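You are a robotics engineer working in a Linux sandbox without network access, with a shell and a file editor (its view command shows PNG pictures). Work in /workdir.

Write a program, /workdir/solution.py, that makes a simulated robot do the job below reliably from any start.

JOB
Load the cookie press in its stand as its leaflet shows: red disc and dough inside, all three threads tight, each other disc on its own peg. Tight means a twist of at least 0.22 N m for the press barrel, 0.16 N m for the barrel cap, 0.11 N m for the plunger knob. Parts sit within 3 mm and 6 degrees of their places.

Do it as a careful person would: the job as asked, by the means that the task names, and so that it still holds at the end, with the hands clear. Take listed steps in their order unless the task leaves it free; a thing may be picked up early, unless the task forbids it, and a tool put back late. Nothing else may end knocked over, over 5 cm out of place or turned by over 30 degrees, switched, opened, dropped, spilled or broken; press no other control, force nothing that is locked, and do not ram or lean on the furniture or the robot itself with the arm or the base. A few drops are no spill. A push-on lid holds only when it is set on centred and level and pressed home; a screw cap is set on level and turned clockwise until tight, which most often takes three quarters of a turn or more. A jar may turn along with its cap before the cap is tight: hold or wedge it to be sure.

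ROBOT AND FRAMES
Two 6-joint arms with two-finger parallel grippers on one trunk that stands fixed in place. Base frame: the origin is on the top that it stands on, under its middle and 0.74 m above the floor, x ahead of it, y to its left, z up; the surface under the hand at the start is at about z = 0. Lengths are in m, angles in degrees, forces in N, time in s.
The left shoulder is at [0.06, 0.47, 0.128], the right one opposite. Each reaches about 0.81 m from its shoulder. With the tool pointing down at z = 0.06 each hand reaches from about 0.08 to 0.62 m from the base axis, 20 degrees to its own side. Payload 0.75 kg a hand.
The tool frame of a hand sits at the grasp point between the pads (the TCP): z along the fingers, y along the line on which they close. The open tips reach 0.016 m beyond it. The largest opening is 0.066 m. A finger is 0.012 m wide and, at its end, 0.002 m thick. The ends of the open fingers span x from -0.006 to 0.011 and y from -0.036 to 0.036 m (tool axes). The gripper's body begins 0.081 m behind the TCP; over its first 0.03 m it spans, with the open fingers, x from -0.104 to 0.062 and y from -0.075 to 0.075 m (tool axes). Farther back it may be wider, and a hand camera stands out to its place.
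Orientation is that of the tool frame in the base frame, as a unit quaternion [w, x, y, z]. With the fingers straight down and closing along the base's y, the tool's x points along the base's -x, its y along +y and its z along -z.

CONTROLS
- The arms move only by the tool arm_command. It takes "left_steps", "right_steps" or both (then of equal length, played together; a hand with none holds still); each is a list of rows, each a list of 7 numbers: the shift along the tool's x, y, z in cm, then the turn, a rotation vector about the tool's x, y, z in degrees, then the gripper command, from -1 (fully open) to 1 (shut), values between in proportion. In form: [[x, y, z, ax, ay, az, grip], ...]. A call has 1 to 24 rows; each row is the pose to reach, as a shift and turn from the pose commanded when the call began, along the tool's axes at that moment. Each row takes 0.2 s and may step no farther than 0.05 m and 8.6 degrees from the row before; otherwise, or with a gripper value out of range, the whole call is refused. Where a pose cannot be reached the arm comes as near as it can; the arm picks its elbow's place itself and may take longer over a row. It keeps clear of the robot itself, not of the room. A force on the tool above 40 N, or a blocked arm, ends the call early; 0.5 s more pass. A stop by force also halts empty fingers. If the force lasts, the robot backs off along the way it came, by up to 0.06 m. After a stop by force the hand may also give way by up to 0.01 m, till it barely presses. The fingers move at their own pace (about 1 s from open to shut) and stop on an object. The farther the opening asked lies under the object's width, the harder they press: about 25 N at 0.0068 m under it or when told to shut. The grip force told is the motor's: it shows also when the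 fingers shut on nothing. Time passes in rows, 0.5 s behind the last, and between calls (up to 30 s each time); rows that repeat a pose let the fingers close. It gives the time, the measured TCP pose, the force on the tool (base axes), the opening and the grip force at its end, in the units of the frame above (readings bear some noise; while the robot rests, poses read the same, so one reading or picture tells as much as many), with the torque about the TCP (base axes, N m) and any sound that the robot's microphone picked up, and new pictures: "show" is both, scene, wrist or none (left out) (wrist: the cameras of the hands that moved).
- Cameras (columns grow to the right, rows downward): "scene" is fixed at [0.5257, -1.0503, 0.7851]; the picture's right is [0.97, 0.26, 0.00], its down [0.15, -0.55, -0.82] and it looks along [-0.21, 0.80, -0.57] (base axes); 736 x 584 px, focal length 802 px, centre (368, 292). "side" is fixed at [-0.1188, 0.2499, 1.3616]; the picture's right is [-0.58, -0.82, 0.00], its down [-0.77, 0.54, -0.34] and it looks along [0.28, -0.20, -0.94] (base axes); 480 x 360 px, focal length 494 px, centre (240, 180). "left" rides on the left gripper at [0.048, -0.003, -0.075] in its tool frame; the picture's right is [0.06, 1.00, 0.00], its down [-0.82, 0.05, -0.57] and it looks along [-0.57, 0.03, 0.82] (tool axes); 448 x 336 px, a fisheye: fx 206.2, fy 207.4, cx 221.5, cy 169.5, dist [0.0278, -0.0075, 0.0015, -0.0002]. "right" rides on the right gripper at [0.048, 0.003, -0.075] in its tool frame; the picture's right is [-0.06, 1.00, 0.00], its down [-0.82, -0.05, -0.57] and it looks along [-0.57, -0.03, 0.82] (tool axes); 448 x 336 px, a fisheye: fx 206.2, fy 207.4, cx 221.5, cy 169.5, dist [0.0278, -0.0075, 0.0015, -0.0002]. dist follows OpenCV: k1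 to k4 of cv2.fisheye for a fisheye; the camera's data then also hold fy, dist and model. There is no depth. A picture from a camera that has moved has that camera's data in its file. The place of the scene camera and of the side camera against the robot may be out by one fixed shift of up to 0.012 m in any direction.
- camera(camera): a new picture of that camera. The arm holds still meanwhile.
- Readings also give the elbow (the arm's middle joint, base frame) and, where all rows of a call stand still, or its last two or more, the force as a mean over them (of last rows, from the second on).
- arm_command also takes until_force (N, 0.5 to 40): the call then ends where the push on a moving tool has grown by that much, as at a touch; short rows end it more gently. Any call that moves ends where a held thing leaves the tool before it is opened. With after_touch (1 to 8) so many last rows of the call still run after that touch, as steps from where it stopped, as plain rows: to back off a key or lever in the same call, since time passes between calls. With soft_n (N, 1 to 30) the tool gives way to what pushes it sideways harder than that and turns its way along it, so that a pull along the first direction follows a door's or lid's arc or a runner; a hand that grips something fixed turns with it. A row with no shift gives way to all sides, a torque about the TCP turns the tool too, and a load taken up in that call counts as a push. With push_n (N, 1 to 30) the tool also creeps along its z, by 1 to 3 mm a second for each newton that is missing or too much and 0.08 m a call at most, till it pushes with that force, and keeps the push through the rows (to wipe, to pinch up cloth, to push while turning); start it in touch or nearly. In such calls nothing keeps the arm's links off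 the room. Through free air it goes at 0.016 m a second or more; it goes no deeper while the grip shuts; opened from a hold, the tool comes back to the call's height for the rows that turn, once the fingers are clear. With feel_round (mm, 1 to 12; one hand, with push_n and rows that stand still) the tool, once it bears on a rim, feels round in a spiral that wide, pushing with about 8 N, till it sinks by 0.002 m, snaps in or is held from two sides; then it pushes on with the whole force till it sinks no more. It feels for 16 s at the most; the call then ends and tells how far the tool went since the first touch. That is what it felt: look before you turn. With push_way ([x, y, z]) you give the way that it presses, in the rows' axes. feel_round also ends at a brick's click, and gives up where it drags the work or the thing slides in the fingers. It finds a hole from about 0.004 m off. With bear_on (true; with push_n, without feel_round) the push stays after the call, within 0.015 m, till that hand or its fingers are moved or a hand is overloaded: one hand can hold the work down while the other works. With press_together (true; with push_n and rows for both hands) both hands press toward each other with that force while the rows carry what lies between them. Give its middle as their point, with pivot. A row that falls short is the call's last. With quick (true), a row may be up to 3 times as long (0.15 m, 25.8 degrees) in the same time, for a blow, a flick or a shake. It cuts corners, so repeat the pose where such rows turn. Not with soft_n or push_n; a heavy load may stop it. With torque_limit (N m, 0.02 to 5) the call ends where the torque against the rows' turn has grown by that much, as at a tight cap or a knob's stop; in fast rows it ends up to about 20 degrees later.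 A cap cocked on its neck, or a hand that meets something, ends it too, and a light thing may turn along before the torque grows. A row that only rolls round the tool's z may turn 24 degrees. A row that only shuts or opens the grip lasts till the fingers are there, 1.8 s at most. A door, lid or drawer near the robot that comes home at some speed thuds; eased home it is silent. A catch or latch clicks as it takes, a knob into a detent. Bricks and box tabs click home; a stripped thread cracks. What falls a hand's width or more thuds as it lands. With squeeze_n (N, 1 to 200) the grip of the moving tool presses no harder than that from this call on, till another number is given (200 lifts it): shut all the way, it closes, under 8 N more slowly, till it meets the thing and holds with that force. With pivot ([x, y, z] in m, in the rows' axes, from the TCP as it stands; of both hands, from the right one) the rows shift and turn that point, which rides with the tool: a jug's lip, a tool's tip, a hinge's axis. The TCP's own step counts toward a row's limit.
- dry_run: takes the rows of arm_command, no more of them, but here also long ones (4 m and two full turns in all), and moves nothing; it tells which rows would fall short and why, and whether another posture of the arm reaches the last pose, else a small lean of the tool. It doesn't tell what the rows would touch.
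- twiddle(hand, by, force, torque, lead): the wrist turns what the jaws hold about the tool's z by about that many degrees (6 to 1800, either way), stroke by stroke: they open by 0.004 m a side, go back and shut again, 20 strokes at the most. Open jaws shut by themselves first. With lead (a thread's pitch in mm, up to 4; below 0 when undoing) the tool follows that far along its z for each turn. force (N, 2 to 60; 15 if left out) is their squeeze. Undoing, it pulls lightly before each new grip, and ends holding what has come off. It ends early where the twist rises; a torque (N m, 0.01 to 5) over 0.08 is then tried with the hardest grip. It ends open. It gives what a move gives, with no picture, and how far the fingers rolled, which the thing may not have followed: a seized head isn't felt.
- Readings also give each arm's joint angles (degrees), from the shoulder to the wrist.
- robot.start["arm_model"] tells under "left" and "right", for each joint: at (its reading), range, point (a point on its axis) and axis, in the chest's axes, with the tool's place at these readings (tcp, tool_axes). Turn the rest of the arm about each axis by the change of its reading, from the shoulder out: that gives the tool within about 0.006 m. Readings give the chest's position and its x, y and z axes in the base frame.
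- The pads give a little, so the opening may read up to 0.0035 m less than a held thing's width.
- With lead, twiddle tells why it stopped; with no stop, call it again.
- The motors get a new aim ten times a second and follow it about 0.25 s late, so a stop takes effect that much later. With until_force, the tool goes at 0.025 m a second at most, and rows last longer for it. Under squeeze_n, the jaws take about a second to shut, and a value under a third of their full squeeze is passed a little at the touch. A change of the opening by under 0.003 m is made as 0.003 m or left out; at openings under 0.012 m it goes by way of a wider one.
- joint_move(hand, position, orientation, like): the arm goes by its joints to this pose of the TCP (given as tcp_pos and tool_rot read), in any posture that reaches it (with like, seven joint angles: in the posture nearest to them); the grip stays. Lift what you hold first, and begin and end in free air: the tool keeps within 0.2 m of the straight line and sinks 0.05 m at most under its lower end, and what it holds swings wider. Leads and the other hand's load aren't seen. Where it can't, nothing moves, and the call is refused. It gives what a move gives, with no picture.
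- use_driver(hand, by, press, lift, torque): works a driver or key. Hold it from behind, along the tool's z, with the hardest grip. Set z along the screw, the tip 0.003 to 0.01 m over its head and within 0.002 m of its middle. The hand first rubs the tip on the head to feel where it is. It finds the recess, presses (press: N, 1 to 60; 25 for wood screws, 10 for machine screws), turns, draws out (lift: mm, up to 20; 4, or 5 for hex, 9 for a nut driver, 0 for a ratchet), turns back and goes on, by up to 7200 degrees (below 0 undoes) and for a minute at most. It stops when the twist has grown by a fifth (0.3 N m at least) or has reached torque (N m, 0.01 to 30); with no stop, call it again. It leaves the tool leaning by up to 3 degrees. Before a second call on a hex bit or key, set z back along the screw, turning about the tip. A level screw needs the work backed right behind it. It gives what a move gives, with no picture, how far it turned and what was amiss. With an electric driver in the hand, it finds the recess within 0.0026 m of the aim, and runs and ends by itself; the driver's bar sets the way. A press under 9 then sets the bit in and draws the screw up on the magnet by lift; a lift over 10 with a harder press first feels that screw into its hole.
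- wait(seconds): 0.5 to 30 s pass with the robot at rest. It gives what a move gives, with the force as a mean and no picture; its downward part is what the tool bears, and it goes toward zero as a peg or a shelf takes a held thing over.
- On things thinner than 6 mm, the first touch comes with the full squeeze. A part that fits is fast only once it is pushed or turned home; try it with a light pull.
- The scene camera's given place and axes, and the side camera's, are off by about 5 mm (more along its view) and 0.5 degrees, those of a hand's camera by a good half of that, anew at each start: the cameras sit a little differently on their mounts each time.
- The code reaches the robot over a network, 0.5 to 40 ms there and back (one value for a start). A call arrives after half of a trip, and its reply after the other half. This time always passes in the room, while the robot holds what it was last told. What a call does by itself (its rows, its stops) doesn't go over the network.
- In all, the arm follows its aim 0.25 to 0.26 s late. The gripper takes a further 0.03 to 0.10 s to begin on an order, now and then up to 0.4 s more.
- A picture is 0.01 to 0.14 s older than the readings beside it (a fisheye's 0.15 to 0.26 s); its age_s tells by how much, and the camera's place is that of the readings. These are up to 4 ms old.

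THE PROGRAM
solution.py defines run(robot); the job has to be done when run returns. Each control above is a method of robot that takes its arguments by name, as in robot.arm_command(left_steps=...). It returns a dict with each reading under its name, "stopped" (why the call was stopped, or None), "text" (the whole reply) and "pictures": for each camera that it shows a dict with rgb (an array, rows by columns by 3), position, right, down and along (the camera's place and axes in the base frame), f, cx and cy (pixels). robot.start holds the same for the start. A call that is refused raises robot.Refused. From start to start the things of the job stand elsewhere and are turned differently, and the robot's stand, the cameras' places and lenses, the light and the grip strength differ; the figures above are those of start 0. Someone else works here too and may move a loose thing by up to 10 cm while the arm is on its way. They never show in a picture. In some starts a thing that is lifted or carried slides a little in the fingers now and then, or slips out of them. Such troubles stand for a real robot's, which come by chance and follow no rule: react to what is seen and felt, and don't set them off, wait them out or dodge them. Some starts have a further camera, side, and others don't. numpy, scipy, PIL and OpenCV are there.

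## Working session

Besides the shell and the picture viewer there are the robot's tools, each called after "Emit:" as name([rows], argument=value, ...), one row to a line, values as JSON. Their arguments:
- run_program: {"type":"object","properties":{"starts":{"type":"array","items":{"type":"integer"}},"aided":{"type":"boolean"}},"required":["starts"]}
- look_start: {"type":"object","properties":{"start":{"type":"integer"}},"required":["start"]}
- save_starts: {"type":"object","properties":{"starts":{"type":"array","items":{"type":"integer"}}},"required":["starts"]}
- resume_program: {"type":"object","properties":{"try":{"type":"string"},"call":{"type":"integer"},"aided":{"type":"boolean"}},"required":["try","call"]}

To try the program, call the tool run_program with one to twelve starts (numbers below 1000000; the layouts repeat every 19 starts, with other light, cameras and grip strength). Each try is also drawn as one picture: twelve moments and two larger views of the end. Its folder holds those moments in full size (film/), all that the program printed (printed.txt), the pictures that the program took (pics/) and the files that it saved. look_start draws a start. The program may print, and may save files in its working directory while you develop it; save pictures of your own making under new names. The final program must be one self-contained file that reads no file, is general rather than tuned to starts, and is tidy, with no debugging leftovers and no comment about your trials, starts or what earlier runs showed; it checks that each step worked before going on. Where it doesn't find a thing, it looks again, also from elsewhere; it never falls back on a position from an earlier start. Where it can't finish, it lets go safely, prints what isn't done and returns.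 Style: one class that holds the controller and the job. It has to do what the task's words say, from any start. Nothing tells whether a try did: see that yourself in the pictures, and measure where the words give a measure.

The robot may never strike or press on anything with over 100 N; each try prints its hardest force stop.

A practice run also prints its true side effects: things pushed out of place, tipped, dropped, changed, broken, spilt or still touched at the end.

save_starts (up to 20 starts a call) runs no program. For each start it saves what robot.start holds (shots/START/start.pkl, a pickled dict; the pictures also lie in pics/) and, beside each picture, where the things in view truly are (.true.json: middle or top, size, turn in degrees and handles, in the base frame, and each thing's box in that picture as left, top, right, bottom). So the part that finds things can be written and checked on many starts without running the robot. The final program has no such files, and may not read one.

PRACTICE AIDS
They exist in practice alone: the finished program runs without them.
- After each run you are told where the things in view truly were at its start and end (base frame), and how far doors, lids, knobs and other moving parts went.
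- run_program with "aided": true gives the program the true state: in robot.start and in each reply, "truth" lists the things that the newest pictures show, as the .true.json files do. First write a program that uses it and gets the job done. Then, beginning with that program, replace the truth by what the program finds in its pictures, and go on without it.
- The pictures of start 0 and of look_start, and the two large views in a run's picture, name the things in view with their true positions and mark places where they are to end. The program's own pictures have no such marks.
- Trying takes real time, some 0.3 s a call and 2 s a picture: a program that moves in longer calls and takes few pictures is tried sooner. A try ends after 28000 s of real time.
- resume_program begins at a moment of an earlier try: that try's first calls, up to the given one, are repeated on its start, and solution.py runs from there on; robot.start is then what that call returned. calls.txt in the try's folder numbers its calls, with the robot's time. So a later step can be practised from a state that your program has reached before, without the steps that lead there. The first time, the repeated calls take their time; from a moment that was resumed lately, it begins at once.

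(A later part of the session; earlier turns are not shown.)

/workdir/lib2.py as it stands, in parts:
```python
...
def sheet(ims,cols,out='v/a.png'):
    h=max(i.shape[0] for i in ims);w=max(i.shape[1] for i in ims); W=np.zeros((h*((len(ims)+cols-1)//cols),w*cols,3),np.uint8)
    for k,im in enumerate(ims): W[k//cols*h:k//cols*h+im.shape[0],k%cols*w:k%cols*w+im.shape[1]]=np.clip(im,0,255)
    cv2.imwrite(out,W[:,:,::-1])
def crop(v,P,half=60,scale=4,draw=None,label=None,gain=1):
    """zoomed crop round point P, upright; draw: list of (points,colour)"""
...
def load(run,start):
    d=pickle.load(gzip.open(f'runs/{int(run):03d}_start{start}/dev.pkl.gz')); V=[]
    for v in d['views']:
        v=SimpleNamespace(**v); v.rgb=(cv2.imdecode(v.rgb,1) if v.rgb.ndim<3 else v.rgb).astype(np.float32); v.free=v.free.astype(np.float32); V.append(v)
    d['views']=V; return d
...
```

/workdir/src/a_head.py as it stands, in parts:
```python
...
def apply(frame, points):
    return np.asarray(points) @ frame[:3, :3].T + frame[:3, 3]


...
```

```bash
cd /workdir && cat src/f_screw.py src/g_job.py src/z_run.py; head -40 runs/090_start131/log.txt; sed -n 150,175p runs/090_start131/calls.txt | cut -c1-250
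```

```text
    # ------------------------------------------------------------ screwing

    def sweeps(self, arm, name):
        """For a hand that turns a part: each lean with its postures in clockwise order, None where there is none."""
        frame = pose(self.places[name][:3, 3])
        for lean in np.array([0, 12, 22, 35]) * DEG:
            grasp = grasp_frame(THREADS[name].grip, lean, TURNING_PAD)
            spins = self.bearing(arm, frame[:3, 3]) + np.arange(160, -161, -10) * DEG
            tools = [frame @ on_table(0, 0, spin) @ inverse(grasp) for spin in spins]
            postures = [self.solve(arm, tool) if self.solve(arm, shifted(tool, 0.045 * UP)) is not None else None for tool in tools]
            postures = [q if q is not None and abs(q[4]) > 20 * DEG
                        and self.clearance(arm, [q], ["arm", *self.placed], OPENING)[0] > 0.01 else None for q in postures]
            yield lean, postures

    def holds(self, arm, name):
        """The ways in which a hand can come in from the side and hold a thread's base."""
        thread = THREADS[name]
        frame = on_table(*self.places[name][:2, 3])
        for lean, aside, climb in product(thread.leans, np.arange(-75, 76, 15) * DEG, (0.01, 0.035)):
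            yaw = self.bearing(arm, frame[:3, 3]) + aside
            tool = frame @ on_table(0, 0, yaw + np.pi * (lean < 0)) @ inverse(grasp_frame(thread.height, lean * DEG, thread.pad))
            back = turn_z(yaw) @ (-0.06, 0, climb)
            path = [self.solve(arm, shifted(tool, share * back)) for share in (0, 0.5, 1)]
            if all(q is not None for q in path) and np.ptp(path, axis=0).max() < 45 * DEG:
                room = self.clearance(arm, path, ["arm", thread.base, "red", "dough"], PARTS[thread.base].opening, True).min()
                cost = 0.5 * abs(path[0][3]) + 6 * max(20 * DEG - abs(path[0][4]), 0) + 150 * max(0.012 - room, 0) + 20 * climb
                if room > 0.001:
                    yield SimpleNamespace(arm=arm, tool=tool, back=back, q=path[0], cost=cost)

    def choose_screwing(self, name):
        """The holding hand's way in, and the turning hand's first posture and stroke beside it."""
        best = SimpleNamespace(cost=np.inf)
        for arm in self.arms:
            holds = list(self.holds(self.other(arm), name))
            for lean, postures in self.sweeps(arm, name):
                spheres = [None if q is None else self.spheres(arm, q, OPENING) for q in postures]
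                for hold in holds:
                    others = self.spheres(hold.arm, hold.q, PARTS[THREADS[name].base].opening)
                    first = None
                    for k, own in enumerate(spheres):
                        if own is None or (length(own[:, None, :3] - others[:, :3]) - own[:, 3:] - others[:, 3]).min() < 0.01:
                            first = None
                        elif first is None or np.abs(postures[k] - postures[k - 1]).max() > 25 * DEG:
                            first = k
                        elif k - first > 4 and (cost := hold.cost + 4 * lean + 25 / (k - first)) < best.cost:
                            best = SimpleNamespace(cost=cost, arm=arm, hold=hold, q=postures[first], stroke=(k - first) * 10 * DEG)
        if np.isinf(best.cost):
            raise Trouble(f"the hands cannot get at the {name} part together")
        return best

    def screwed(self, arm, name, tool, angle, near, push=0.0):
        """The posture that has followed a part's thread from `tool` by `angle` and aims lower by `push`, or None."""
        thread = THREADS[name]
        depth = (PARTS[name].seat - thread.seat) / thread.turns * angle / (2 * np.pi) + 0.002 + push
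        goal = shifted(about(apply(tool, (0, 0, TURNING_PAD[2])), -angle * UP) @ tool, -depth * UP)
        q = self.solve(arm, goal, near, bend=0.5 * LEAST_BEND)
        return q if q is not None and np.abs(q - near).max() < 25 * DEG else None

    def run_down(self, arm, name, tool, angle):
        """Turn briskly. Returns whether a twist stopped the hand."""
        path = [self.joints(arm)]
        for turned in np.linspace(0, angle, 2 + int(angle / (7 * DEG)))[1:]:
            if (q := self.screwed(arm, name, tool, turned, path[-1])) is None:
                break
            path.append(q)
        return "torque" in (self.follow(arm, path[1:], free=False, torque_limit=RUNNING_TORQUE) or "")

    def wind_up(self, arm, name, tool, angle, pushing):
        """Turn on step by step. Returns whether the wrist has felt the twist that is wanted.

        A stop on torque is of no use here: the hand runs past it and comes back, which loosens the thread.
        """
        thread = THREADS[name]
        twists, push = [0] * thread.readings, 0.0
        for turned in np.linspace(0, angle, 2 + int(angle / (4 * DEG)))[1:]:
            if pushing and self.reply[arm.name + "_wrist_force"][2] < KNOB_PUSH:
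                push += 0.0013
            if (q := self.screwed(arm, name, tool, turned, self.joints(arm), push)) is None:
                break
            self.follow(arm, [q], free=False)
            twists.append(self.reply[arm.name + "_wrist_torque"][2])
            if not pushing and np.mean(twists[-thread.readings:]) > thread.torque:
                return True
        if pushing:
            self.press(arm, -0.8 * push)
        return False

    def stroke(self, arm, holder, name, tool, angle, manner):
        """Grip a part and turn it clockwise: "run" it down briskly, "wind" it up, or "push" on it while winding.

        Returns whether the twist ended the stroke.
        """
        base = THREADS[name].base
        if self.sink(arm, tool) > 0.004:
            raise Trouble(f"the fingers do not get round the {name} part")
        self.set_fingers(arm, 0)
        before = self.tool(arm)
        self.press(arm, 0.002)
        self.set_fingers(holder, 0)
        for hand, part in ((arm, name), (holder, base)):
            if abs(hand.gap - PARTS[part].width + 0.001) > 0.004:
                raise Trouble(f"the {hand.name} hand does not hold the {part} part")
        if manner == "run":
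            ended = self.run_down(arm, name, before, angle)
        else:
            ended = self.wind_up(arm, name, before, angle, manner == "push")
        turned = (heading(before[:3, 1]) - heading(self.tool(arm)[:3, 1]) + 10 * DEG) % (2 * np.pi) - 10 * DEG
        self.turns[name] += turned / (2 * np.pi)
        self.set_fingers(holder, PARTS[base].opening)
        self.set_fingers(arm, OPENING)
        return ended

    def trim_height(self, arm, goal):
        """Aim a resting hand higher or lower if it is off a pose's height; its joints creep as their friction gives."""
        if abs(high := self.miss(arm, goal)[2]) > 0.0025:
            self.press(arm, np.clip(high, -0.004, 0.004))

    def reach_in(self, hold):
        """Bring the holding hand in from the side. A level move says little of the joints' friction, so its height is set last."""
        for share in (0.7, 0):
            goal = shifted(hold.tool, share * hold.back)
            self.settle(hold.arm, goal, back=0.2 * hold.back)
            for _ in range(6):
                self.trim_height(hold.arm, goal)

    def screw(self, name):
        """Bring one hand in to hold a thread's base while the other turns the part tight."""
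        thread, mark = THREADS[name], "barrel" if name == "barrel" else "cap"
        plan = self.choose_screwing(name)
        arm, hold, holder = plan.arm, plan.hold, plan.hold.arm
        self.park(arm)
        self.set_fingers(arm, OPENING)
        self.set_fingers(holder, PARTS[thread.base].opening)
        planned = self.places[name][:3, 3].copy()
        view = self.view_stand(holder, np.array([WELL_X, 0, thread.height]), (30, 15, 45, 0))
        shift = np.r_[self.sight_placed(view, mark) - planned[:2], 0]
        if length(shift) > 0.008:
            raise Trouble(f"the {mark} part has moved")
        hold.tool = shifted(hold.tool, shift)
        self.travel(holder, self.solve(holder, shifted(hold.tool, hold.back)))
        try:
            self.reach_in(hold)
            grasp = inverse(self.forward(arm, plan.q)) @ pose(planned)
            twisted = self.turn_tight(arm, hold, name, mark, plan.q, grasp, plan.stroke)
        finally:
            self.set_fingers(holder, PARTS[thread.base].opening)
            self.set_fingers(arm, OPENING)
            self.lift(arm, 0.03)
            self.glide(holder, shifted(hold.tool, hold.back), 0.01, free=False)
        self.places[name] = self.home(name, thread.seat)
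        self.tight.append(name)
        self.withdraw()
        self.check_thread(arm, name, twisted)

    def check_thread(self, arm, name, twisted):
        """Look how far a part has gone down its thread: it may need more turns, or not have caught at all."""
        thread = THREADS[name]
        travel = PARTS[name].seat - thread.seat
        high = 0.0 if self.is_seated(arm, name) else self.foot(name) - thread.seat
        if twisted and high < 0.0025:
            return
        self.tight.remove(name)
        if 0.0025 <= high < travel - 0.0015:
            self.turns[name] = thread.turns * (1 - high / travel)
            raise Trouble(f"the {name} part is not yet down")
        self.placed.remove(name)
        self.turns[name] = 0.0
        raise Trouble(f"the {name} part turns without its thread")

    def turn_tight(self, arm, hold, name, mark, q, grasp, angle):
        """Run a part down its thread stroke by stroke, and wind it up when it is near its seat; False if no twist is felt.

        A twist that comes early may be a passing touch, so it is tried twice more. The plunger's thin
        rod slips in the holding hand before the knob is tight, so the knob gets two more strokes with
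        a growing push: then the dough holds the plunger's head as well.
        """
        thread, part = THREADS[name], PARTS[name]
        low = part.height - thread.grip + 0.012
        self.travel(arm, self.solve(arm, shifted(pose(self.places[name][:3, 3]) @ inverse(grasp), (low + 0.012) * UP), q, bend=0.5 * LEAST_BEND))
        manners = ["run"] * 3 + ["wind"] + ["push"] * 2 * (name == "knob")
        for _ in range(3 + len(manners) + int(max(thread.turns - self.turns[name], 0) * 2 * np.pi / angle)):
            left = (thread.turns - self.turns[name]) * 2 * np.pi
            if left < 30 * DEG:
                manners = [manner for manner in manners if manner != "run"]
            axis = self.sight_placed(self.without(self.look(arm), [name] if name != mark else []), mark)
            foot = np.interp(self.turns[name], (0, thread.turns), (part.seat, thread.seat))
            self.places[name] = on_table(*axis, z=self.stand[2, 3] + foot)
            tool = self.places[name] @ inverse(grasp)
            self.settle(arm, shifted(tool, low * UP), 0.0007 if name == "cap" else 0.0012)
            self.trim_height(hold.arm, hold.tool)
            wanted = left - 12 * DEG if manners[0] == "run" else 100 * DEG
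            if self.stroke(arm, hold.arm, name, tool, min(angle, wanted), manners[0]) or manners[0] == "push":
                del manners[0]
            self.lift(arm, low + 0.012 - self.miss(arm, tool)[2])
            if not manners:
                return True
            self.swing(arm, self.solve(arm, shifted(tool, (low + 0.012) * UP), q, bend=0.5 * LEAST_BEND))
        return False

    # ------------------------------------------------------------ the job

    def nearest_arm(self, frame):
        return min(self.arms, key=lambda arm: length((self.tool(arm) - frame)[:3, 3]))

    def seen_aside(self, name):
        """Whether a part that isn't in its seat was seen close to it."""
        return not np.allclose(self.places[name][:2], self.home(name, 0)[:2])

    def find_again(self, name):
        """Look for a lost part, first in its seat if it was last over the stand. Returns whether it sits there."""
        arm, last = self.nearest_arm(self.places.get(name, self.stand)), self.places.get(name)
        if last is not None and self.on_stand(last):
            if (seated := self.is_seated(arm, name)) or (self.seen_aside(name) and self.inspect(name, self.places[name])):
                self.lost.discard(name)
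                return seated
            self.places[name] = last
        self.search(arm, name)
        return False

    def put(self, name):
        """Take a part, bring it to its place and see that it sits there."""
        if not ((name in self.lost or name not in self.places) and self.find_again(name)):
            arm = self.take(name)
            self.insert(arm)
            if name == "red" and not self.is_seated(arm, "ring"):
                self.lose(name)
                self.reject("ring")
            if not self.is_seated(arm, name):
                self.reject(name)
        self.placed.append(name)
        if PARTS[name].receiver == "barrel":
            self.review()

    def reject(self, name):
        """A part has to be put in again, and looked for first unless it was seen beside its seat."""
        if name in self.placed:
            self.placed.remove(name)
        if not self.seen_aside(name):
            self.lose(name)
        raise Trouble(f"the {name} part does not sit in its place")

    def withdraw(self):
        """Free both hands and draw them back, the higher one first."""
        for arm in self.arms:
            if arm.held:
                self.set_down(arm)
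            self.set_fingers(arm, OPENING)
        for arm in sorted(self.arms, key=lambda each: -self.tool(each)[2, 3]):
            with suppress(Trouble):
                self.park(arm)

    def review(self):
        """Look whether the open press has been tipped out of its well; then it is put in again, by its barrel."""
        if "barrel" in self.tight and "barrel" in self.placed and "cap" not in self.placed:
            if not self.is_seated(self.nearest_arm(self.stand), "barrel"):
                self.reject("barrel")

    def attempt(self, step):
        """Do a step; after trouble of any kind, withdraw and begin it again."""
        for number in range(1, ATTEMPTS + 1):
            try:
                if number > 1:
                    self.withdraw()
                    self.review()
                return step()
            except Exception as trouble:
                if number == ATTEMPTS:
                    raise
                print(f"Trying again: {trouble}.")

    def steps_left(self):
        """What the leaflet still asks for, in its order."""
        return [(verb, name) for name in PARTS for verb, done in (("put", self.placed), ("screw", self.tight))
                if name not in done and (verb == "put" or name in THREADS)]

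    def advance(self):
        verb, name = self.steps_left()[0]
        (self.put if verb == "put" else self.screw)(name)

    def load_press(self):
        self.attempt(self.calibrate)
        self.attempt(self.take_stock)
        for _ in range(2 * len(PARTS)):
            if self.steps_left():
                self.attempt(self.advance)

    def work(self):
        """Do the job; whatever comes of it, end with empty hands that are out of the way."""
        try:
            self.load_press()
        except Exception as trouble:
            print(f"Giving up: {trouble}.")
        with suppress(Trouble, self.robot.Refused):
            self.withdraw()
        undone = [f"{verb} the {name} part" for verb, name in self.steps_left()]
        print(f"Not done: {', '.join(undone)}." if undone else "The cookie press is loaded.")


def run(robot):
    CookiePressLoader(robot).work()
== checkpoint cal call 73 t=75.5
 survey ring:2 red:6 barrel:3 dough:3 plunger:4 cap:3 knob:3 blue:6 green:0 yellow:4
== checkpoint survey call 117 t=111.3
 plan ring 0.01 left lean 0
   [126] sight ring 0.92/180 0.92/180 err [ 0.3 -1.4  2.2] tilt 0.0
   [130] sight ring 0.85/180 0.86/180 err [ 0.3 -1.6  2. ] tilt 0.0
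   [138] grasp ring True gap 60.5
   [140] held ring 0.54/159 0.36/141 change [-0.9  0.7  2.5] 2.9 err [ 0.6 -2.  -1. ] foot 52.0 tilt 2.6 0 F [0.7, -1.3, -2.4]
   [145] stand True 0.95/82 0.95/82 err [ 1.4 -1.3  0.5] -0.0
   [151] held ring 0.52/145 0.35/141 change [ 1.1 -0.2 -2.7] 3.0 err [ 0.5 -1.6  2.1] foot 42.1 tilt 3.0 3 F [-0.2, -1.4, 1.0]
   [151] moved? False 0.93/111 [-0.4 -0.8 -0.1]
   [159] held ring 0.93/111 0.88/154 change [ 0.5  0.2 -0.7] 0.7 err [ 0.3 -1.6  2.1] foot 24.1 tilt 0.4 0 F [-3.0, 5.7, 12.1]
   FOOT ring 23.6 true [0.022, 0.042] tilt 0 rel [0. 0. 0.] ring 0.022 0
   [163 arm_command t=189.3] stops so far: 1, the hardest at 40 N | stopped in row 1 (left hand): the force on the tool passed its limit at 40 N (the readings are from after the stop); the commanded pose is now the measured one
   [164 arm_command t=190.9] stops so far: 1, the hardest at 40 N
   [165 joint_move t=192.4] stops so far: 1, the hardest at 40 N
   [166 wait t=193.4] stops so far: 1, the hardest at 40 N
   [167] stand True 0.82/190 0.79/160 err [ 0.5 -2.1 -0.1] -0.2
   [167] seated? ring True 0.93/151[-0.4  0.1  1.7]t0.1 0.93/151[-0.4  0.2  1.8]t0.3
  TRUTH ring [1. 0.] z22 t0 y39
== checkpoint ring call 168 t=193.4
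 plan red 0.1 right lean 0
   [169 arm_command t=194.6] stops so far: 1, the hardest at 40 N
   [170 joint_move t=196.6] stops so far: 1, the hardest at 40 N
   [171 arm_command t=197.9] stops so far: 1, the hardest at 40 N
   [172 joint_move t=199.2] stops so far: 1, the hardest at 40 N
   [173 arm_command t=200.5] stops so far: 1, the hardest at 40 N
   [174 arm_command t=202.3] stops so far: 1, the hardest at 40 N
   [175 wait t=203.3] stops so far: 1, the hardest at 40 N
   [176] sight red 1.00/61 1.00/61 err [-2.1 -2.4 -0.1] tilt 0.0
   [177 arm_command t=205.1] stops so far: 1, the hardest at 40 N
   [178 arm_command t=206.8] stops so far: 1, the hardest at 40 N
   [179 wait t=207.8] stops so far: 1, the hardest at 40 N
   [180] sight red 1.00/61 1.00/61 err [-2.  -2.  -0.1] tilt 0.0
   [181 arm_command t=210.0] stops so far: 1, the hardest at 40 N
   [182 arm_command t=211.7] stops so far: 1, the hardest at 40 N
   [183 wait t=212.7] stops so far: 1, the hardest at 40 N
   [184] sight red 1.00/65 1.00/65 err [-2.  -2.  -0.1] tilt 0.0
   [185 arm_command t=214.5] stops so far: 1, the hardest at 40 N
   [186 arm_command t=215.7] stops so far: 1, the hardest at 40 N
150 174.8 s wait
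151 174.8 s camera
152 177.1 s arm_command
153 178.9 s arm_command
154 182.8 s arm_command
155 183.7 s arm_command
156 184.7 s arm_command
157 185.6 s arm_command
158 186.6 s wait
159 186.6 s camera
160 186.7 s camera
161 187.6 s arm_command
162 188.5 s arm_command
163 189.3 s arm_command
164 190.9 s arm_command
165 192.4 s joint_move
166 193.4 s wait
167 193.4 s camera
168 193.5 s camera
169 194.6 s arm_command
170 196.6 s joint_move
171 197.9 s arm_command
172 199.2 s joint_move
173 200.5 s arm_command
174 202.3 s arm_command
175 203.3 s wait
```

```bash
cd /workdir && cat lib2.py | head -60; cat devbase.py | head -120
```

```text
import gzip,pickle,sys,glob,numpy as np,cv2
from core import *
np.set_printoptions(suppress=True, linewidth=200, precision=2)
def rundir(n): return glob.glob(f'runs/{int(n):03d}_*')[0]
def loadrun(n):
    d=pickle.load(gzip.open(rundir(n)+'/dev.pkl.gz'))
    V=[]
    for v in d['views']:
        v=SimpleNamespace(**v); v.rgb=(cv2.imdecode(v.rgb,1) if v.rgb.ndim<3 else v.rgb).astype(np.float32); v.free=v.free.astype(np.float32); V.append(v)
    d['views']=V; return d
def sheet(ims,cols,out='v/a.png'):
    h=max(i.shape[0] for i in ims);w=max(i.shape[1] for i in ims); W=np.zeros((h*((len(ims)+cols-1)//cols),w*cols,3),np.uint8)
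    for k,im in enumerate(ims): W[k//cols*h:k//cols*h+im.shape[0],k%cols*w:k%cols*w+im.shape[1]]=np.clip(im,0,255)
    cv2.imwrite(out,W[:,:,::-1])
def crop(v,P,half=60,scale=4,draw=None,label=None,gain=1):
    """zoomed crop round point P, upright; draw: list of (points,colour)"""
    c=project(v,np.array(P,float)); M=np.array([[-scale,0,scale*(c[0]+half)],[0,-scale,scale*(c[1]+half)]],float)
    im=cv2.warpAffine(np.clip(v.rgb*gain,0,255).astype(np.uint8),M,(int(2*half*scale),)*2,flags=cv2.INTER_CUBIC)
    for pts,col in draw or []:
        if len(pts):
            for p in project(v,np.array(pts))@M[:,:2].T+M[:,2]: cv2.circle(im,(int(p[0]*16),int(p[1]*16)),14,col,-1,cv2.LINE_AA,4)
    if label: cv2.putText(im,str(label),(3,14),0,.5,(255,255,0),1,cv2.LINE_AA)
    return im
def load(run,start):
    d=pickle.load(gzip.open(f'runs/{int(run):03d}_start{start}/dev.pkl.gz')); V=[]
    for v in d['views']:
        v=SimpleNamespace(**v); v.rgb=(cv2.imdecode(v.rgb,1) if v.rgb.ndim<3 else v.rgb).astype(np.float32); v.free=v.free.astype(np.float32); V.append(v)
    d['views']=V; return d
NAMES=dict(stand='press stand',ring='nose ring',barrel='press barrel',dough='chilled dough log',plunger='press plunger',cap='barrel cap',knob='plunger knob',leaflet='press leaflet',red='red disc',blue='blue disc',green='green disc',yellow='yellow disc',saucer='white saucer',drainer='ribbed drainer')
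import pickle, time, traceback, copy, sys
np.set_printoptions(suppress=True, linewidth=200, precision=2)
class Spy:
    """logs calls"""
    def __init__(s, robot):
        s._r=robot; s.start=robot.start; s.Refused=robot.Refused; s.n=0; s.log=[]; s.truth={}
        for t in robot.start.get('truth') or []: s.truth[t['name']]=t
    def __getattr__(s, name):
        f=getattr(s._r,name)
        def g(**k):
            try: o=f(**k)
            except s.Refused as e:
                print('REFUSED',name,e,{a:np.round(b,3).tolist() for a,b in k.items() if a in('position','like')}); raise
            s.n+=1
            for t in o.get('truth') or []: s.truth[t['name']]=t
            s.log.append((s.n,name,k,{a:b for a,b in o.items() if a not in('pictures','truth')}))
            extra=[l for l in o['text'].split('\n') if not l.startswith(('t:','left_','right_','chest','taken')) and 'joints allow' not in l]
            if extra and name!='dry_run': print(f'   [{s.n} {name} t={o.get("t")}]',' | '.join(extra)[:400])
            return o
        return g
class Dev(CookiePressLoader):
    def __init__(s, robot):
        s.views=[]
        super().__init__(Spy(robot))
    def look(s, arm, *a, **k):
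        v=super().look(arm,*a,**k); v.n=s.robot.n; v.held=arm.held; v.grasp=arm.grasp; v.gap=arm.gap
        d=dict(vars(v)); d['arm']=arm.name; d['rgb']=cv2.imencode('.jpg',np.clip(v.rgb,0,255).round().astype(np.uint8),[cv2.IMWRITE_JPEG_QUALITY,94,cv2.IMWRITE_JPEG_SAMPLING_FACTOR,cv2.IMWRITE_JPEG_SAMPLING_FACTOR_444])[1]; d['free']=v.free.astype(np.uint8); d['truth']=dict(s.robot.truth); d['stand']=s.stand; d['places']=dict(s.places); d['t']=s.reply['t']
        s.views.append(d)
        return v
    def dump(s):
        import gzip
        with gzip.open('dev.pkl.gz','wb',compresslevel=1) as f: pickle.dump(dict(views=s.views,log=s.robot.log,start={k:v for k,v in s.robot.start.items() if k!='pictures'},arms=s.arms),f)
    def checkpoint(s,tag):
        d={k:v for k,v in vars(s).items() if k not in('robot','views')}
        for a in s.arms: a.view=None
        pickle.dump((d,s.robot.n,s.robot.truth),open(f'ck_{tag}.pkl','wb')); print(f'== checkpoint {tag} call {s.robot.n} t={s.reply["t"]}')
    @classmethod
    def restore(cls,robot,path):
        s=cls.__new__(cls); d,n,truth=pickle.load(open(path,'rb')); vars(s).update(d); s.robot=Spy(robot); s.robot.n=n; s.robot.truth=truth; s.views=[]
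        return s
    NAMES=dict(stand='press stand',ring='nose ring',barrel='press barrel',dough='chilled dough log',plunger='press plunger',cap='barrel cap',knob='plunger knob',leaflet='press leaflet',red='red disc',blue='blue disc',green='green disc',yellow='yellow disc',saucer='white saucer',drainer='ribbed drainer')
    def true(s,name): return s.robot.truth.get(s.NAMES[name])
    def true_frame(s,name):
        t=s.true(name)
        if t is None: return None
        R=turn_z(t['yaw']*DEG)@turn_y(t['tilt']*DEG) if t['tilt']>45 else turn_z(t['yaw']*DEG)
        return pose(np.array(t['centre'])-R[:,2]*PARTS[name].height/2,R)
    def cheat(s):
        for n in PARTS:
            f=s.true_frame(n)
            if f is not None: s.places[n]=f
        t=s.true('leaflet')
        if t: s.leaflet=on_table(t['centre'][0],t['centre'][1],(t['yaw']+90)*DEG)@on_table(-0.0965,0)
    def tell(s,*names,cam='scene'):
        s.robot.camera(camera=cam)
        for n in names:
            t=s.true(n); print('   truth',n,{k:v for k,v in t.items() if k not in('name','box','size')})
    def say(s,arm,tag=''):
        r=s.reply; T=s.tool(arm)
        print(f'{tag} [{s.robot.n}] t={r["t"]} tcp {(T[:3,3]*1000).round(1)} z-axis {(T[:2,2]/DEG).round(1)} F {r[arm.name+"_wrist_force"]} M {r[arm.name+"_wrist_torque"]} gap {arm.gap*1000:.1f} gf {r[arm.name+"_gripper_force"]} stop {r["stopped"]}')
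```

```bash
cd /workdir && grep -v "stops so far" runs/090_start124/log.txt | grep -n -B14 -A14 "not in its place" | cut -c1-220; cat runs/090_start124/printed.txt | head
```

```text
214-   [841] stroke 320 False wind run Fz 1.2 Mz 0.03 gf 33.2 33.0 hold [-0. -3.  2.]  TRUTH knob [ 0.9 -0.5] z172 t0 y45 | plunger [ 0.9 -0.5] z91 t0 y167
215-   [846] sight cap 0.62/46 0.62/46 err [-6.5 -1.4 -0.7] tilt 0.1
216-   [855] stroke 320 False wind run Fz 2.0 Mz 0.0 gf 33.1 33.5 hold [-0. -2.  2.]  TRUTH knob [0.9 0.5] z171 t0 y85 | plunger [0.9 0.5] z91 t0 y166
217-   [860] sight cap 0.61/45 0.64/45 err [-6.5 -1.1 -0.7] tilt 0.1
218-   [869] stroke 320 False wind run Fz 0.7 Mz 0.05 gf 32.6 32.8 hold [ 1. -2.  0.]  TRUTH knob [1.9 0.5] z170 t0 y125 | plunger [1.9 0.5] z91 t0 y165
219-   [874] sight cap 0.53/45 0.56/45 err [-7.2 -2.  -0.4] tilt 0.1
220-   [883] stroke 230 False wind run Fz -0.1 Mz 0.0 gf 32.7 33.7 hold [-1. -3.  2.]  TRUTH knob [0.9 0.5] z169 t0 y-95 | plunger [0.9 0.5] z91 t0 y174
221-   [888] sight cap 0.47/46 0.49/46 err [-6.2 -1.1 -0.2] tilt 0.1
222-   wind knob True M [5, 5, 7, 7, 9, 13] H [-1, 1, 4, 7, 13] F [8, 10]
223-   [901] stroke 22 True wind wind Fz 7.0 Mz 0.13 gf 32.7 32.6 hold [-0. -2.  2.]  TRUTH knob [ 0.9 -0.5] z169 t0 y-118 | plunger [ 0.9 -0.5] z91 t0 y169
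224-   [906] sight cap 0.65/45 0.65/45 err [-6.1 -1.9 -0.5] tilt 0.2
225-   wind knob False M [10, 10, -1, 8, 9, 12, 7, 13, 13, 15, 21, 9, 7, 6, 13, 11, 14, 14, 4, 6, 10, 6, 11, 6, 12, 6, -2] H [-1, 5, -2, 1, -2] F [8, 9, 15, 18, 20, 22, 22, 20, 22]
226-   [940] stroke 100 False wind push Fz -0.2 Mz -0.02 gf 33.0 32.2 hold [-1. -4.  3.]  TRUTH knob [ 1.9 -0.5] z169 t0 y146 | plunger [ 1.9 -0.5] z91 t0 y91
227-   [945] sight cap 0.43/47 0.43/47 err None tilt None
228:Trying again: the cap part is not in its place.
229-   REVIEW ['ring', 'red', 'barrel', 'dough', 'plunger', 'cap', 'knob']
230- plan screw knob 2.18 right lean 0 stroke 320 holder [ -88.   14.  129.  -32.  -52. -161.] lean 85
231-   [960] stand True 0.86/98 0.86/98 err [-6.8 -1.3  0.3] -0.5
232-   [960] sight cap 0.87/92 0.87/92 err [-7.1 -0.8 -0.7] tilt 0.5
233-   HOLDER miss [-0.2 -0.1  0.7]
234-   [972] sight cap 0.69/49 0.69/49 err [-6.8 -1.1 -0.6] tilt 0.2
235-   wind knob True M [12, 16, 20] H [8, 14, 13] F [12]
236-   [983] stroke 10 True wind wind Fz 7.0 Mz 0.2 gf 32.9 32.6 hold [ 2. -2.  2.]  TRUTH knob [0.9 0.5] z169 t0 y135 | plunger [0.9 0.5] z91 t0 y80
237-   [988] sight cap 0.76/45 0.74/45 err [-6.2 -1.9 -0.7] tilt 0.1
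238-   wind knob False M [8, 5, 11, 5, 14, 16, 11, 12, 12, 15, 11, 14, 14, 12, 11, 9, 9, 10, 10, 10, 8, 8, 12, 23, 21, 28, 4] H [3, 17, 23, 26, 6] F [8, 14, 15, 16, 20, 21, 18, 22, 21]
239-   [1026] stroke 99 False wind push Fz -0.4 Mz 0.04 gf 32.9 33.2 hold [ 2. -3.  3.]  TRUTH knob [ 1.  -1.5] z169 t0 y38 | plunger [ 1.  -1.5] z91 t0 y-17
240-   [1031] sight cap 0.70/46 0.70/46 err [-6.5  0.  -0.3] tilt 0.2
241-   wind knob False M [12, 12, 16, 6, 12, 10, 12, 14, 14, 9, 12, 10, 8, 10, 14, 9, 11, 15, 8, 4, 6, 17, 19, 28, 23, 27, 3] H [23, 26, 21, 29, 4] F [10, 13, 16, 16, 20, 17, 21, 23, 18]
242-   [1066] stroke 100 False wind push Fz 0.3 Mz 0.03 gf 32.1 32.7 hold [ 2. -3.  3.]  TRUTH knob [ 1.  -1.5] z169 t0 y-58 | plunger [ 1.  -1.5] z91 t0 y-113
Trying again: the cap part is not in its place.
The cookie press is loaded.
  TRUTH ring [ 1.  -1.5] z22 t0 y67 | red [ 2.  -1.5] z25 t0 y-53 | barrel [ 1.  -1.5] z31 t0 y-92 | dough [ 2.9 -0.4] z31 t0 y-137 | plunger [ 1.  -1.5] z91 t0 y-113 | cap [ 1.  -1.5] z119 t0 y-170 | knob [ 1.  -1.5] z169 t0 y-58 | blue [-0.7  0.6] z38 t0 y92 | green [-0.3  0.6] z38 t0 y91 | yellow [-0.9 -0.1] z38 t0 y-58
real 2260 calls 1223 t 1575.1
```

```bash
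cd /workdir && cat > t95.py <<'E'
import gzip,pickle,sys,glob,numpy as np
from core import *
np.set_printoptions(suppress=True, linewidth=200, precision=1)
run=sys.argv[1]
for p in sorted(glob.glob(f'runs/{run}_start*')):
    d=pickle.load(gzip.open(p+'/dev.pkl.gz'))
    cks=[(int(l.split('call ')[1].split()[0]),l.split()[2]) for l in open(p+'/log.txt') if l.startswith('== checkpoint')]
    out=[]
    for n,name,k,o in d['log']:
        if name=='camera': continue
        for a in('left','right'):
            f=np.array(o[a+'_wrist_force'])
            if np.linalg.norm(f)>22:
                step=next((t for c,t in cks if c>=n),'end')
                if step!='knob_tight' or np.linalg.norm(f)>30: out.append(f'{n}{step}:{a[0]}{np.linalg.norm(f):.0f}/{f[2]:.0f}')
    print(p[-3:],' '.join(out))
E
python3 t95.py 090
```

```text
110 
122 
123 
124 
125 
126 
127 
128 
129 
130 
131 
132 
```

```bash
cd /workdir && python3 - <<'E'
import gzip,pickle,numpy as np
from core import *
d=pickle.load(gzip.open('runs/090_start131/dev.pkl.gz'))
print(len(d['log']))
for n,name,k,o in d['log'][150:167]:
    if name!='camera': print(n,name,o['left_tcp_pos'],o['left_wrist_force'],o['left_finger_gap'],o['left_gripper_force'],np.round(k.get('left_steps',[[0]])[-1],2),len(k.get('left_steps',[])),o['stopped'])
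print(d['log'][162][3]['text'])
print(d['log'][162][2])
E
```

```text
1317
152 arm_command [0.3104, 0.0444, 0.0611] [0.6, -0.6, 1.2] 0.0605 33.0 [  0.1   -0.04   0.33  -0.2  -15.03   1.     1.  ] 8 None
153 arm_command [0.3118, 0.044, 0.0613] [0.6, -0.4, 0.5] 0.0605 32.7 [-0.07  0.07  0.05 -0.11  0.16  0.05  1.  ] 6 None
154 arm_command [0.314, 0.0424, 0.0457] [-1.9, 3.8, 3.8] 0.0605 32.8 [-0.09 -0.26  1.61  0.57 11.65 -0.46  1.  ] 17 None
155 arm_command [0.3141, 0.0423, 0.0457] [-0.5, 4.0, 7.4] 0.0605 33.2 [ 0.   -0.02  0.2   0.01 -0.    0.03  1.  ] 2 None
156 arm_command [0.3145, 0.0416, 0.0452] [-1.1, 3.2, 8.0] 0.0602 32.9 [ 0.   -0.02  0.2   0.01 -0.    0.03  1.  ] 2 None
157 arm_command [0.3147, 0.0413, 0.0449] [-3.0, 5.2, 11.4] 0.0602 32.4 [ 0.   -0.02  0.2   0.01 -0.    0.02  1.  ] 2 None
158 wait [0.3147, 0.0412, 0.0449] [-3.0, 5.7, 12.1] 0.0602 32.7 [0] 0 None
161 arm_command [0.3147, 0.0406, 0.0444] [-2.3, 5.9, 14.2] 0.0602 32.2 [ 0.   -0.01  0.16  0.01 -0.    0.02  1.  ] 2 None
162 arm_command [0.3149, 0.0401, 0.0442] [-3.0, 4.3, 17.1] 0.0602 32.5 [ 0.   -0.01  0.11  0.01 -0.    0.01  1.  ] 2 None
163 arm_command [0.3138, 0.0392, 0.0432] [-0.9, 0.1, 1.9] 0.0659 0.1 [ 0.  0.  0.  0.  0.  0. -1.] 4 stopped in row 1 (left hand): the force on the tool passed its limit at 40 N (the readings are from after the stop); the commanded pose is now the measured one
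164 arm_command [0.3143, 0.0399, 0.0739] [1.3, -0.3, -2.2] 0.0659 0.1 [-0.19  0.32 -4.22 -0.18 -1.06 -0.41 -1.  ] 5 None
165 joint_move [0.2866, 0.079, 0.1091] [1.8, -2.7, 0.1] 0.0659 0.1 [0] 0 None
166 wait [0.2865, 0.0791, 0.109] [0.8, -2.8, 0.5] 0.0659 0.2 [0] 0 None
t: 189.3
left_tcp_pos: [0.3138, 0.0392, 0.0432]
left_tool_rot: [0.02, 0.54, 0.841, 0.027]
left_wrist_force: [-0.9, 0.1, 1.9]
left_mean force: [-1.85, 4.89, 15.34]
left_wrist_torque: [0.0, -0.05, -0.01]
left_finger_gap: 0.0659
left_gripper_force: 0.1
left_joint angles: [61.0, 33.7, 0.0, 76.3, -4.0, 69.5, -3.0]
left_elbow: [0.1651, 0.281, 0.3451]
right_tcp_pos: [0.2874, -0.4081, 0.2696]
right_tool_rot: [0.013, -0.145, 0.989, -0.01]
right_wrist_force: [0.1, -0.5, 0.5]
right_mean force: [-0.21, -0.57, -0.43]
right_wrist_torque: [-0.01, -0.01, 0.0]
right_finger_gap: 0.0659
right_gripper_force: 0.1
right_joint angles: [16.4, -23.6, 0.0, 105.5, -1.4, 96.9, -0.5]
right_elbow: [-0.0031, -0.489, 0.427]
left joints allow a turn about the tool's z of: [170.0, -170.0]
chest position: [0.0, -0.0001, 0.128]
chest axes: [[1.0, 0.0, 0.0], [0.0, 1.0, 0.0], [0.0, 0.0, 1.0]]
stops so far: 1, the hardest at 40 N
stopped in row 1 (left hand): the force on the tool passed its limit at 40 N (the readings are from after the stop); the commanded pose is now the measured one
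{'left_steps': [[0.0, 0.0, 0.0, 0.0, 0.0, 0.0, -1.0], [0.0, 0.0, 0.0, 0.0, 0.0, 0.0, -1.0], [0.0, 0.0, 0.0, 0.0, 0.0, 0.0, -1.0], [0.0, 0.0, 0.0, 0.0, 0.0, 0.0, -1.0]], 'squeeze_n': 200}
```

```bash
cd /workdir && cat > t95.py <<'E'
import gzip,pickle,sys,glob,numpy as np
from core import *
run=sys.argv[1]
for p in sorted(glob.glob(f'runs/{run}_start*')):
    d=pickle.load(gzip.open(p+'/dev.pkl.gz'))
    cks=[(int(l.split('call ')[1].split()[0]),l.split()[2]) for l in open(p+'/log.txt') if l.startswith('== checkpoint')]
    out=[];grip={'left':-1,'right':-1};prev=None
    for n,name,k,o in d['log']:
        if name=='camera': continue
        for a in('left','right'):
            if a+'_steps' in k:
                g=k[a+'_steps'][-1][6]
                step=next((t for c,t in cks if c>=n),'end')
                if g<grip[a] and grip[a]==1 and 'tight' not in step: out.append(f'{step}:{prev[a+"_wrist_force"][2]:.0f}>{o[a+"_wrist_force"][2]:.0f}/{1000*(o[a+"_tcp_pos"][2]-prev[a+"_tcp_pos"][2]):.0f}')
                grip[a]=g
        prev=o
    print(p[-3:],' '.join(out))
E
python3 t95.py 090; grep -h "hardest" runs/08[4-9]*/log.txt runs/084*/printed.txt 2>/dev/null | grep stopped | cut -c1-150 | head
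```

```text
110 ring:0>0/0 ring:1>-1/-0 red:4>10/0 barrel:0>1/-0 barrel:11>0/-10 dough:0>-0/1 plunger:3>-1/0 cap:1>-0/0 knob:3>1/-0 blue:9>1/-3 green:10>0/-4 yellow:5>-0/-3
122 ring:2>1/0 red:8>8/0 barrel:13>1/-11 dough:-0>0/2 plunger:2>-1/1 cap:0>0/-2 knob:6>1/-3 blue:-0>-1/-0 blue:6>1/-1 green:1>-0/-2 yellow:1>1/-1
123 ring:4>0/-1 red:5>8/0 barrel:16>-0/0 barrel:13>1/-15 dough:-1>-1/-0 plunger:0>1/-2 cap:2>1/-0 knob:3>1/-0 blue:10>1/-3 green:14>2/-6 yellow:11>1/-3
124 ring:7>6/-1 red:6>-0/0 barrel:14>1/-13 dough:-0>1/-0 dough:-0>0/1 plunger:2>1/-1 cap:-0>-0/0 knob:3>-0/0 blue:13>-1/0 green:2>1/-1 yellow:8>1/0
125 ring:4>0/0 red:4>7/0 barrel:11>0/0 dough:-1>1/1 plunger:0>-2/0 cap:4>-0/0 knob:3>1/-2 blue:13>5/-7 green:6>1/-3 yellow:1>0/-2
126 ring:11>1/0 red:4>7/-0 barrel:6>0/0 dough:-0>0/1 plunger:2>1/-2 cap:-2>-1/-0 knob:1>0/-3 blue:15>1/-5 green:7>0/0 yellow:8>0/-2
127 ring:-0>1/-2 red:7>6/0 barrel:12>1/-12 dough:0>0/-0 plunger:-1>1/-0 plunger:0>1/-0 cap:-2>-0/0 cap:6>-0/-1 knob:-1>-1/0 blue:8>1/-3 green:10>1/-3 yellow:-1>-0/0 yellow:5>1/-1
128 ring:11>7/-4 red:-0>0/0 barrel:14>1/-13 dough:-0>-0/-2 plunger:1>1/-2 cap:0>1/-3 knob:2>1/-2 blue:18>0/0 green:8>-0/0 yellow:7>0/-0
129 ring:19>16/-5 red:0>0/-1 red:7>5/0 barrel:3>2/-1 barrel:13>1/-12 dough:0>-0/0 plunger:2>0/0 cap:-0>-1/0 knob:5>1/-1 blue:8>1/-3 green:10>2/-2 yellow:6>2/-1
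130 ring:2>0/-1 red:10>10/0 barrel:13>0/-14 dough:0>1/-1 plunger:3>0/-3 cap:17>1/0 knob:4>-0/0 blue:18>1/-7 green:18>3/-7 yellow:15>1/-6
131 ring:17>2/-1 red:6>0/0 barrel:11>1/-11 dough:1>0/-0 dough:0>1/2 plunger:2>1/0 cap:6>1/-0 knob:3>1/-2 blue:12>2/-6 green:14>0/-5 yellow:8>1/-2
132 ring:11>1/-4 red:5>4/-0 barrel:3>0/0 barrel:15>0/0 dough:0>-1/-1 plunger:7>-0/-1 cap:-0>-0/0 knob:2>2/-2 blue:13>0/-7 green:6>0/-2 yellow:8>0/-4
```

```bash
cd /workdir && for s in 110 122 123 124 125 126 127 128 129 130 131 132; do tail -2 runs/090_start$s/log.txt | head -1 | sed 's/ t0 y[-0-9]*//g' | cut -c1-330; done; python3 - <<'E'
from lib2 import *
d=load(90,130)
V=[v for v in d['views']][-14:]
ims=[]
for v in V:
    if v.held is None and v.stand is not None:
        ims.append(crop(v,apply(v.stand,(0.03,0,0.04)),half=80,scale=3,label=v.n))
sheet(ims[-6:],3)
E
```

```text
The cookie press is loaded.
The cookie press is loaded.
The cookie press is loaded.
The cookie press is loaded.
The cookie press is loaded.
The cookie press is loaded.
The cookie press is loaded.
The cookie press is loaded.
The cookie press is loaded.
The cookie press is loaded.
The cookie press is loaded.
The cookie press is loaded.
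```

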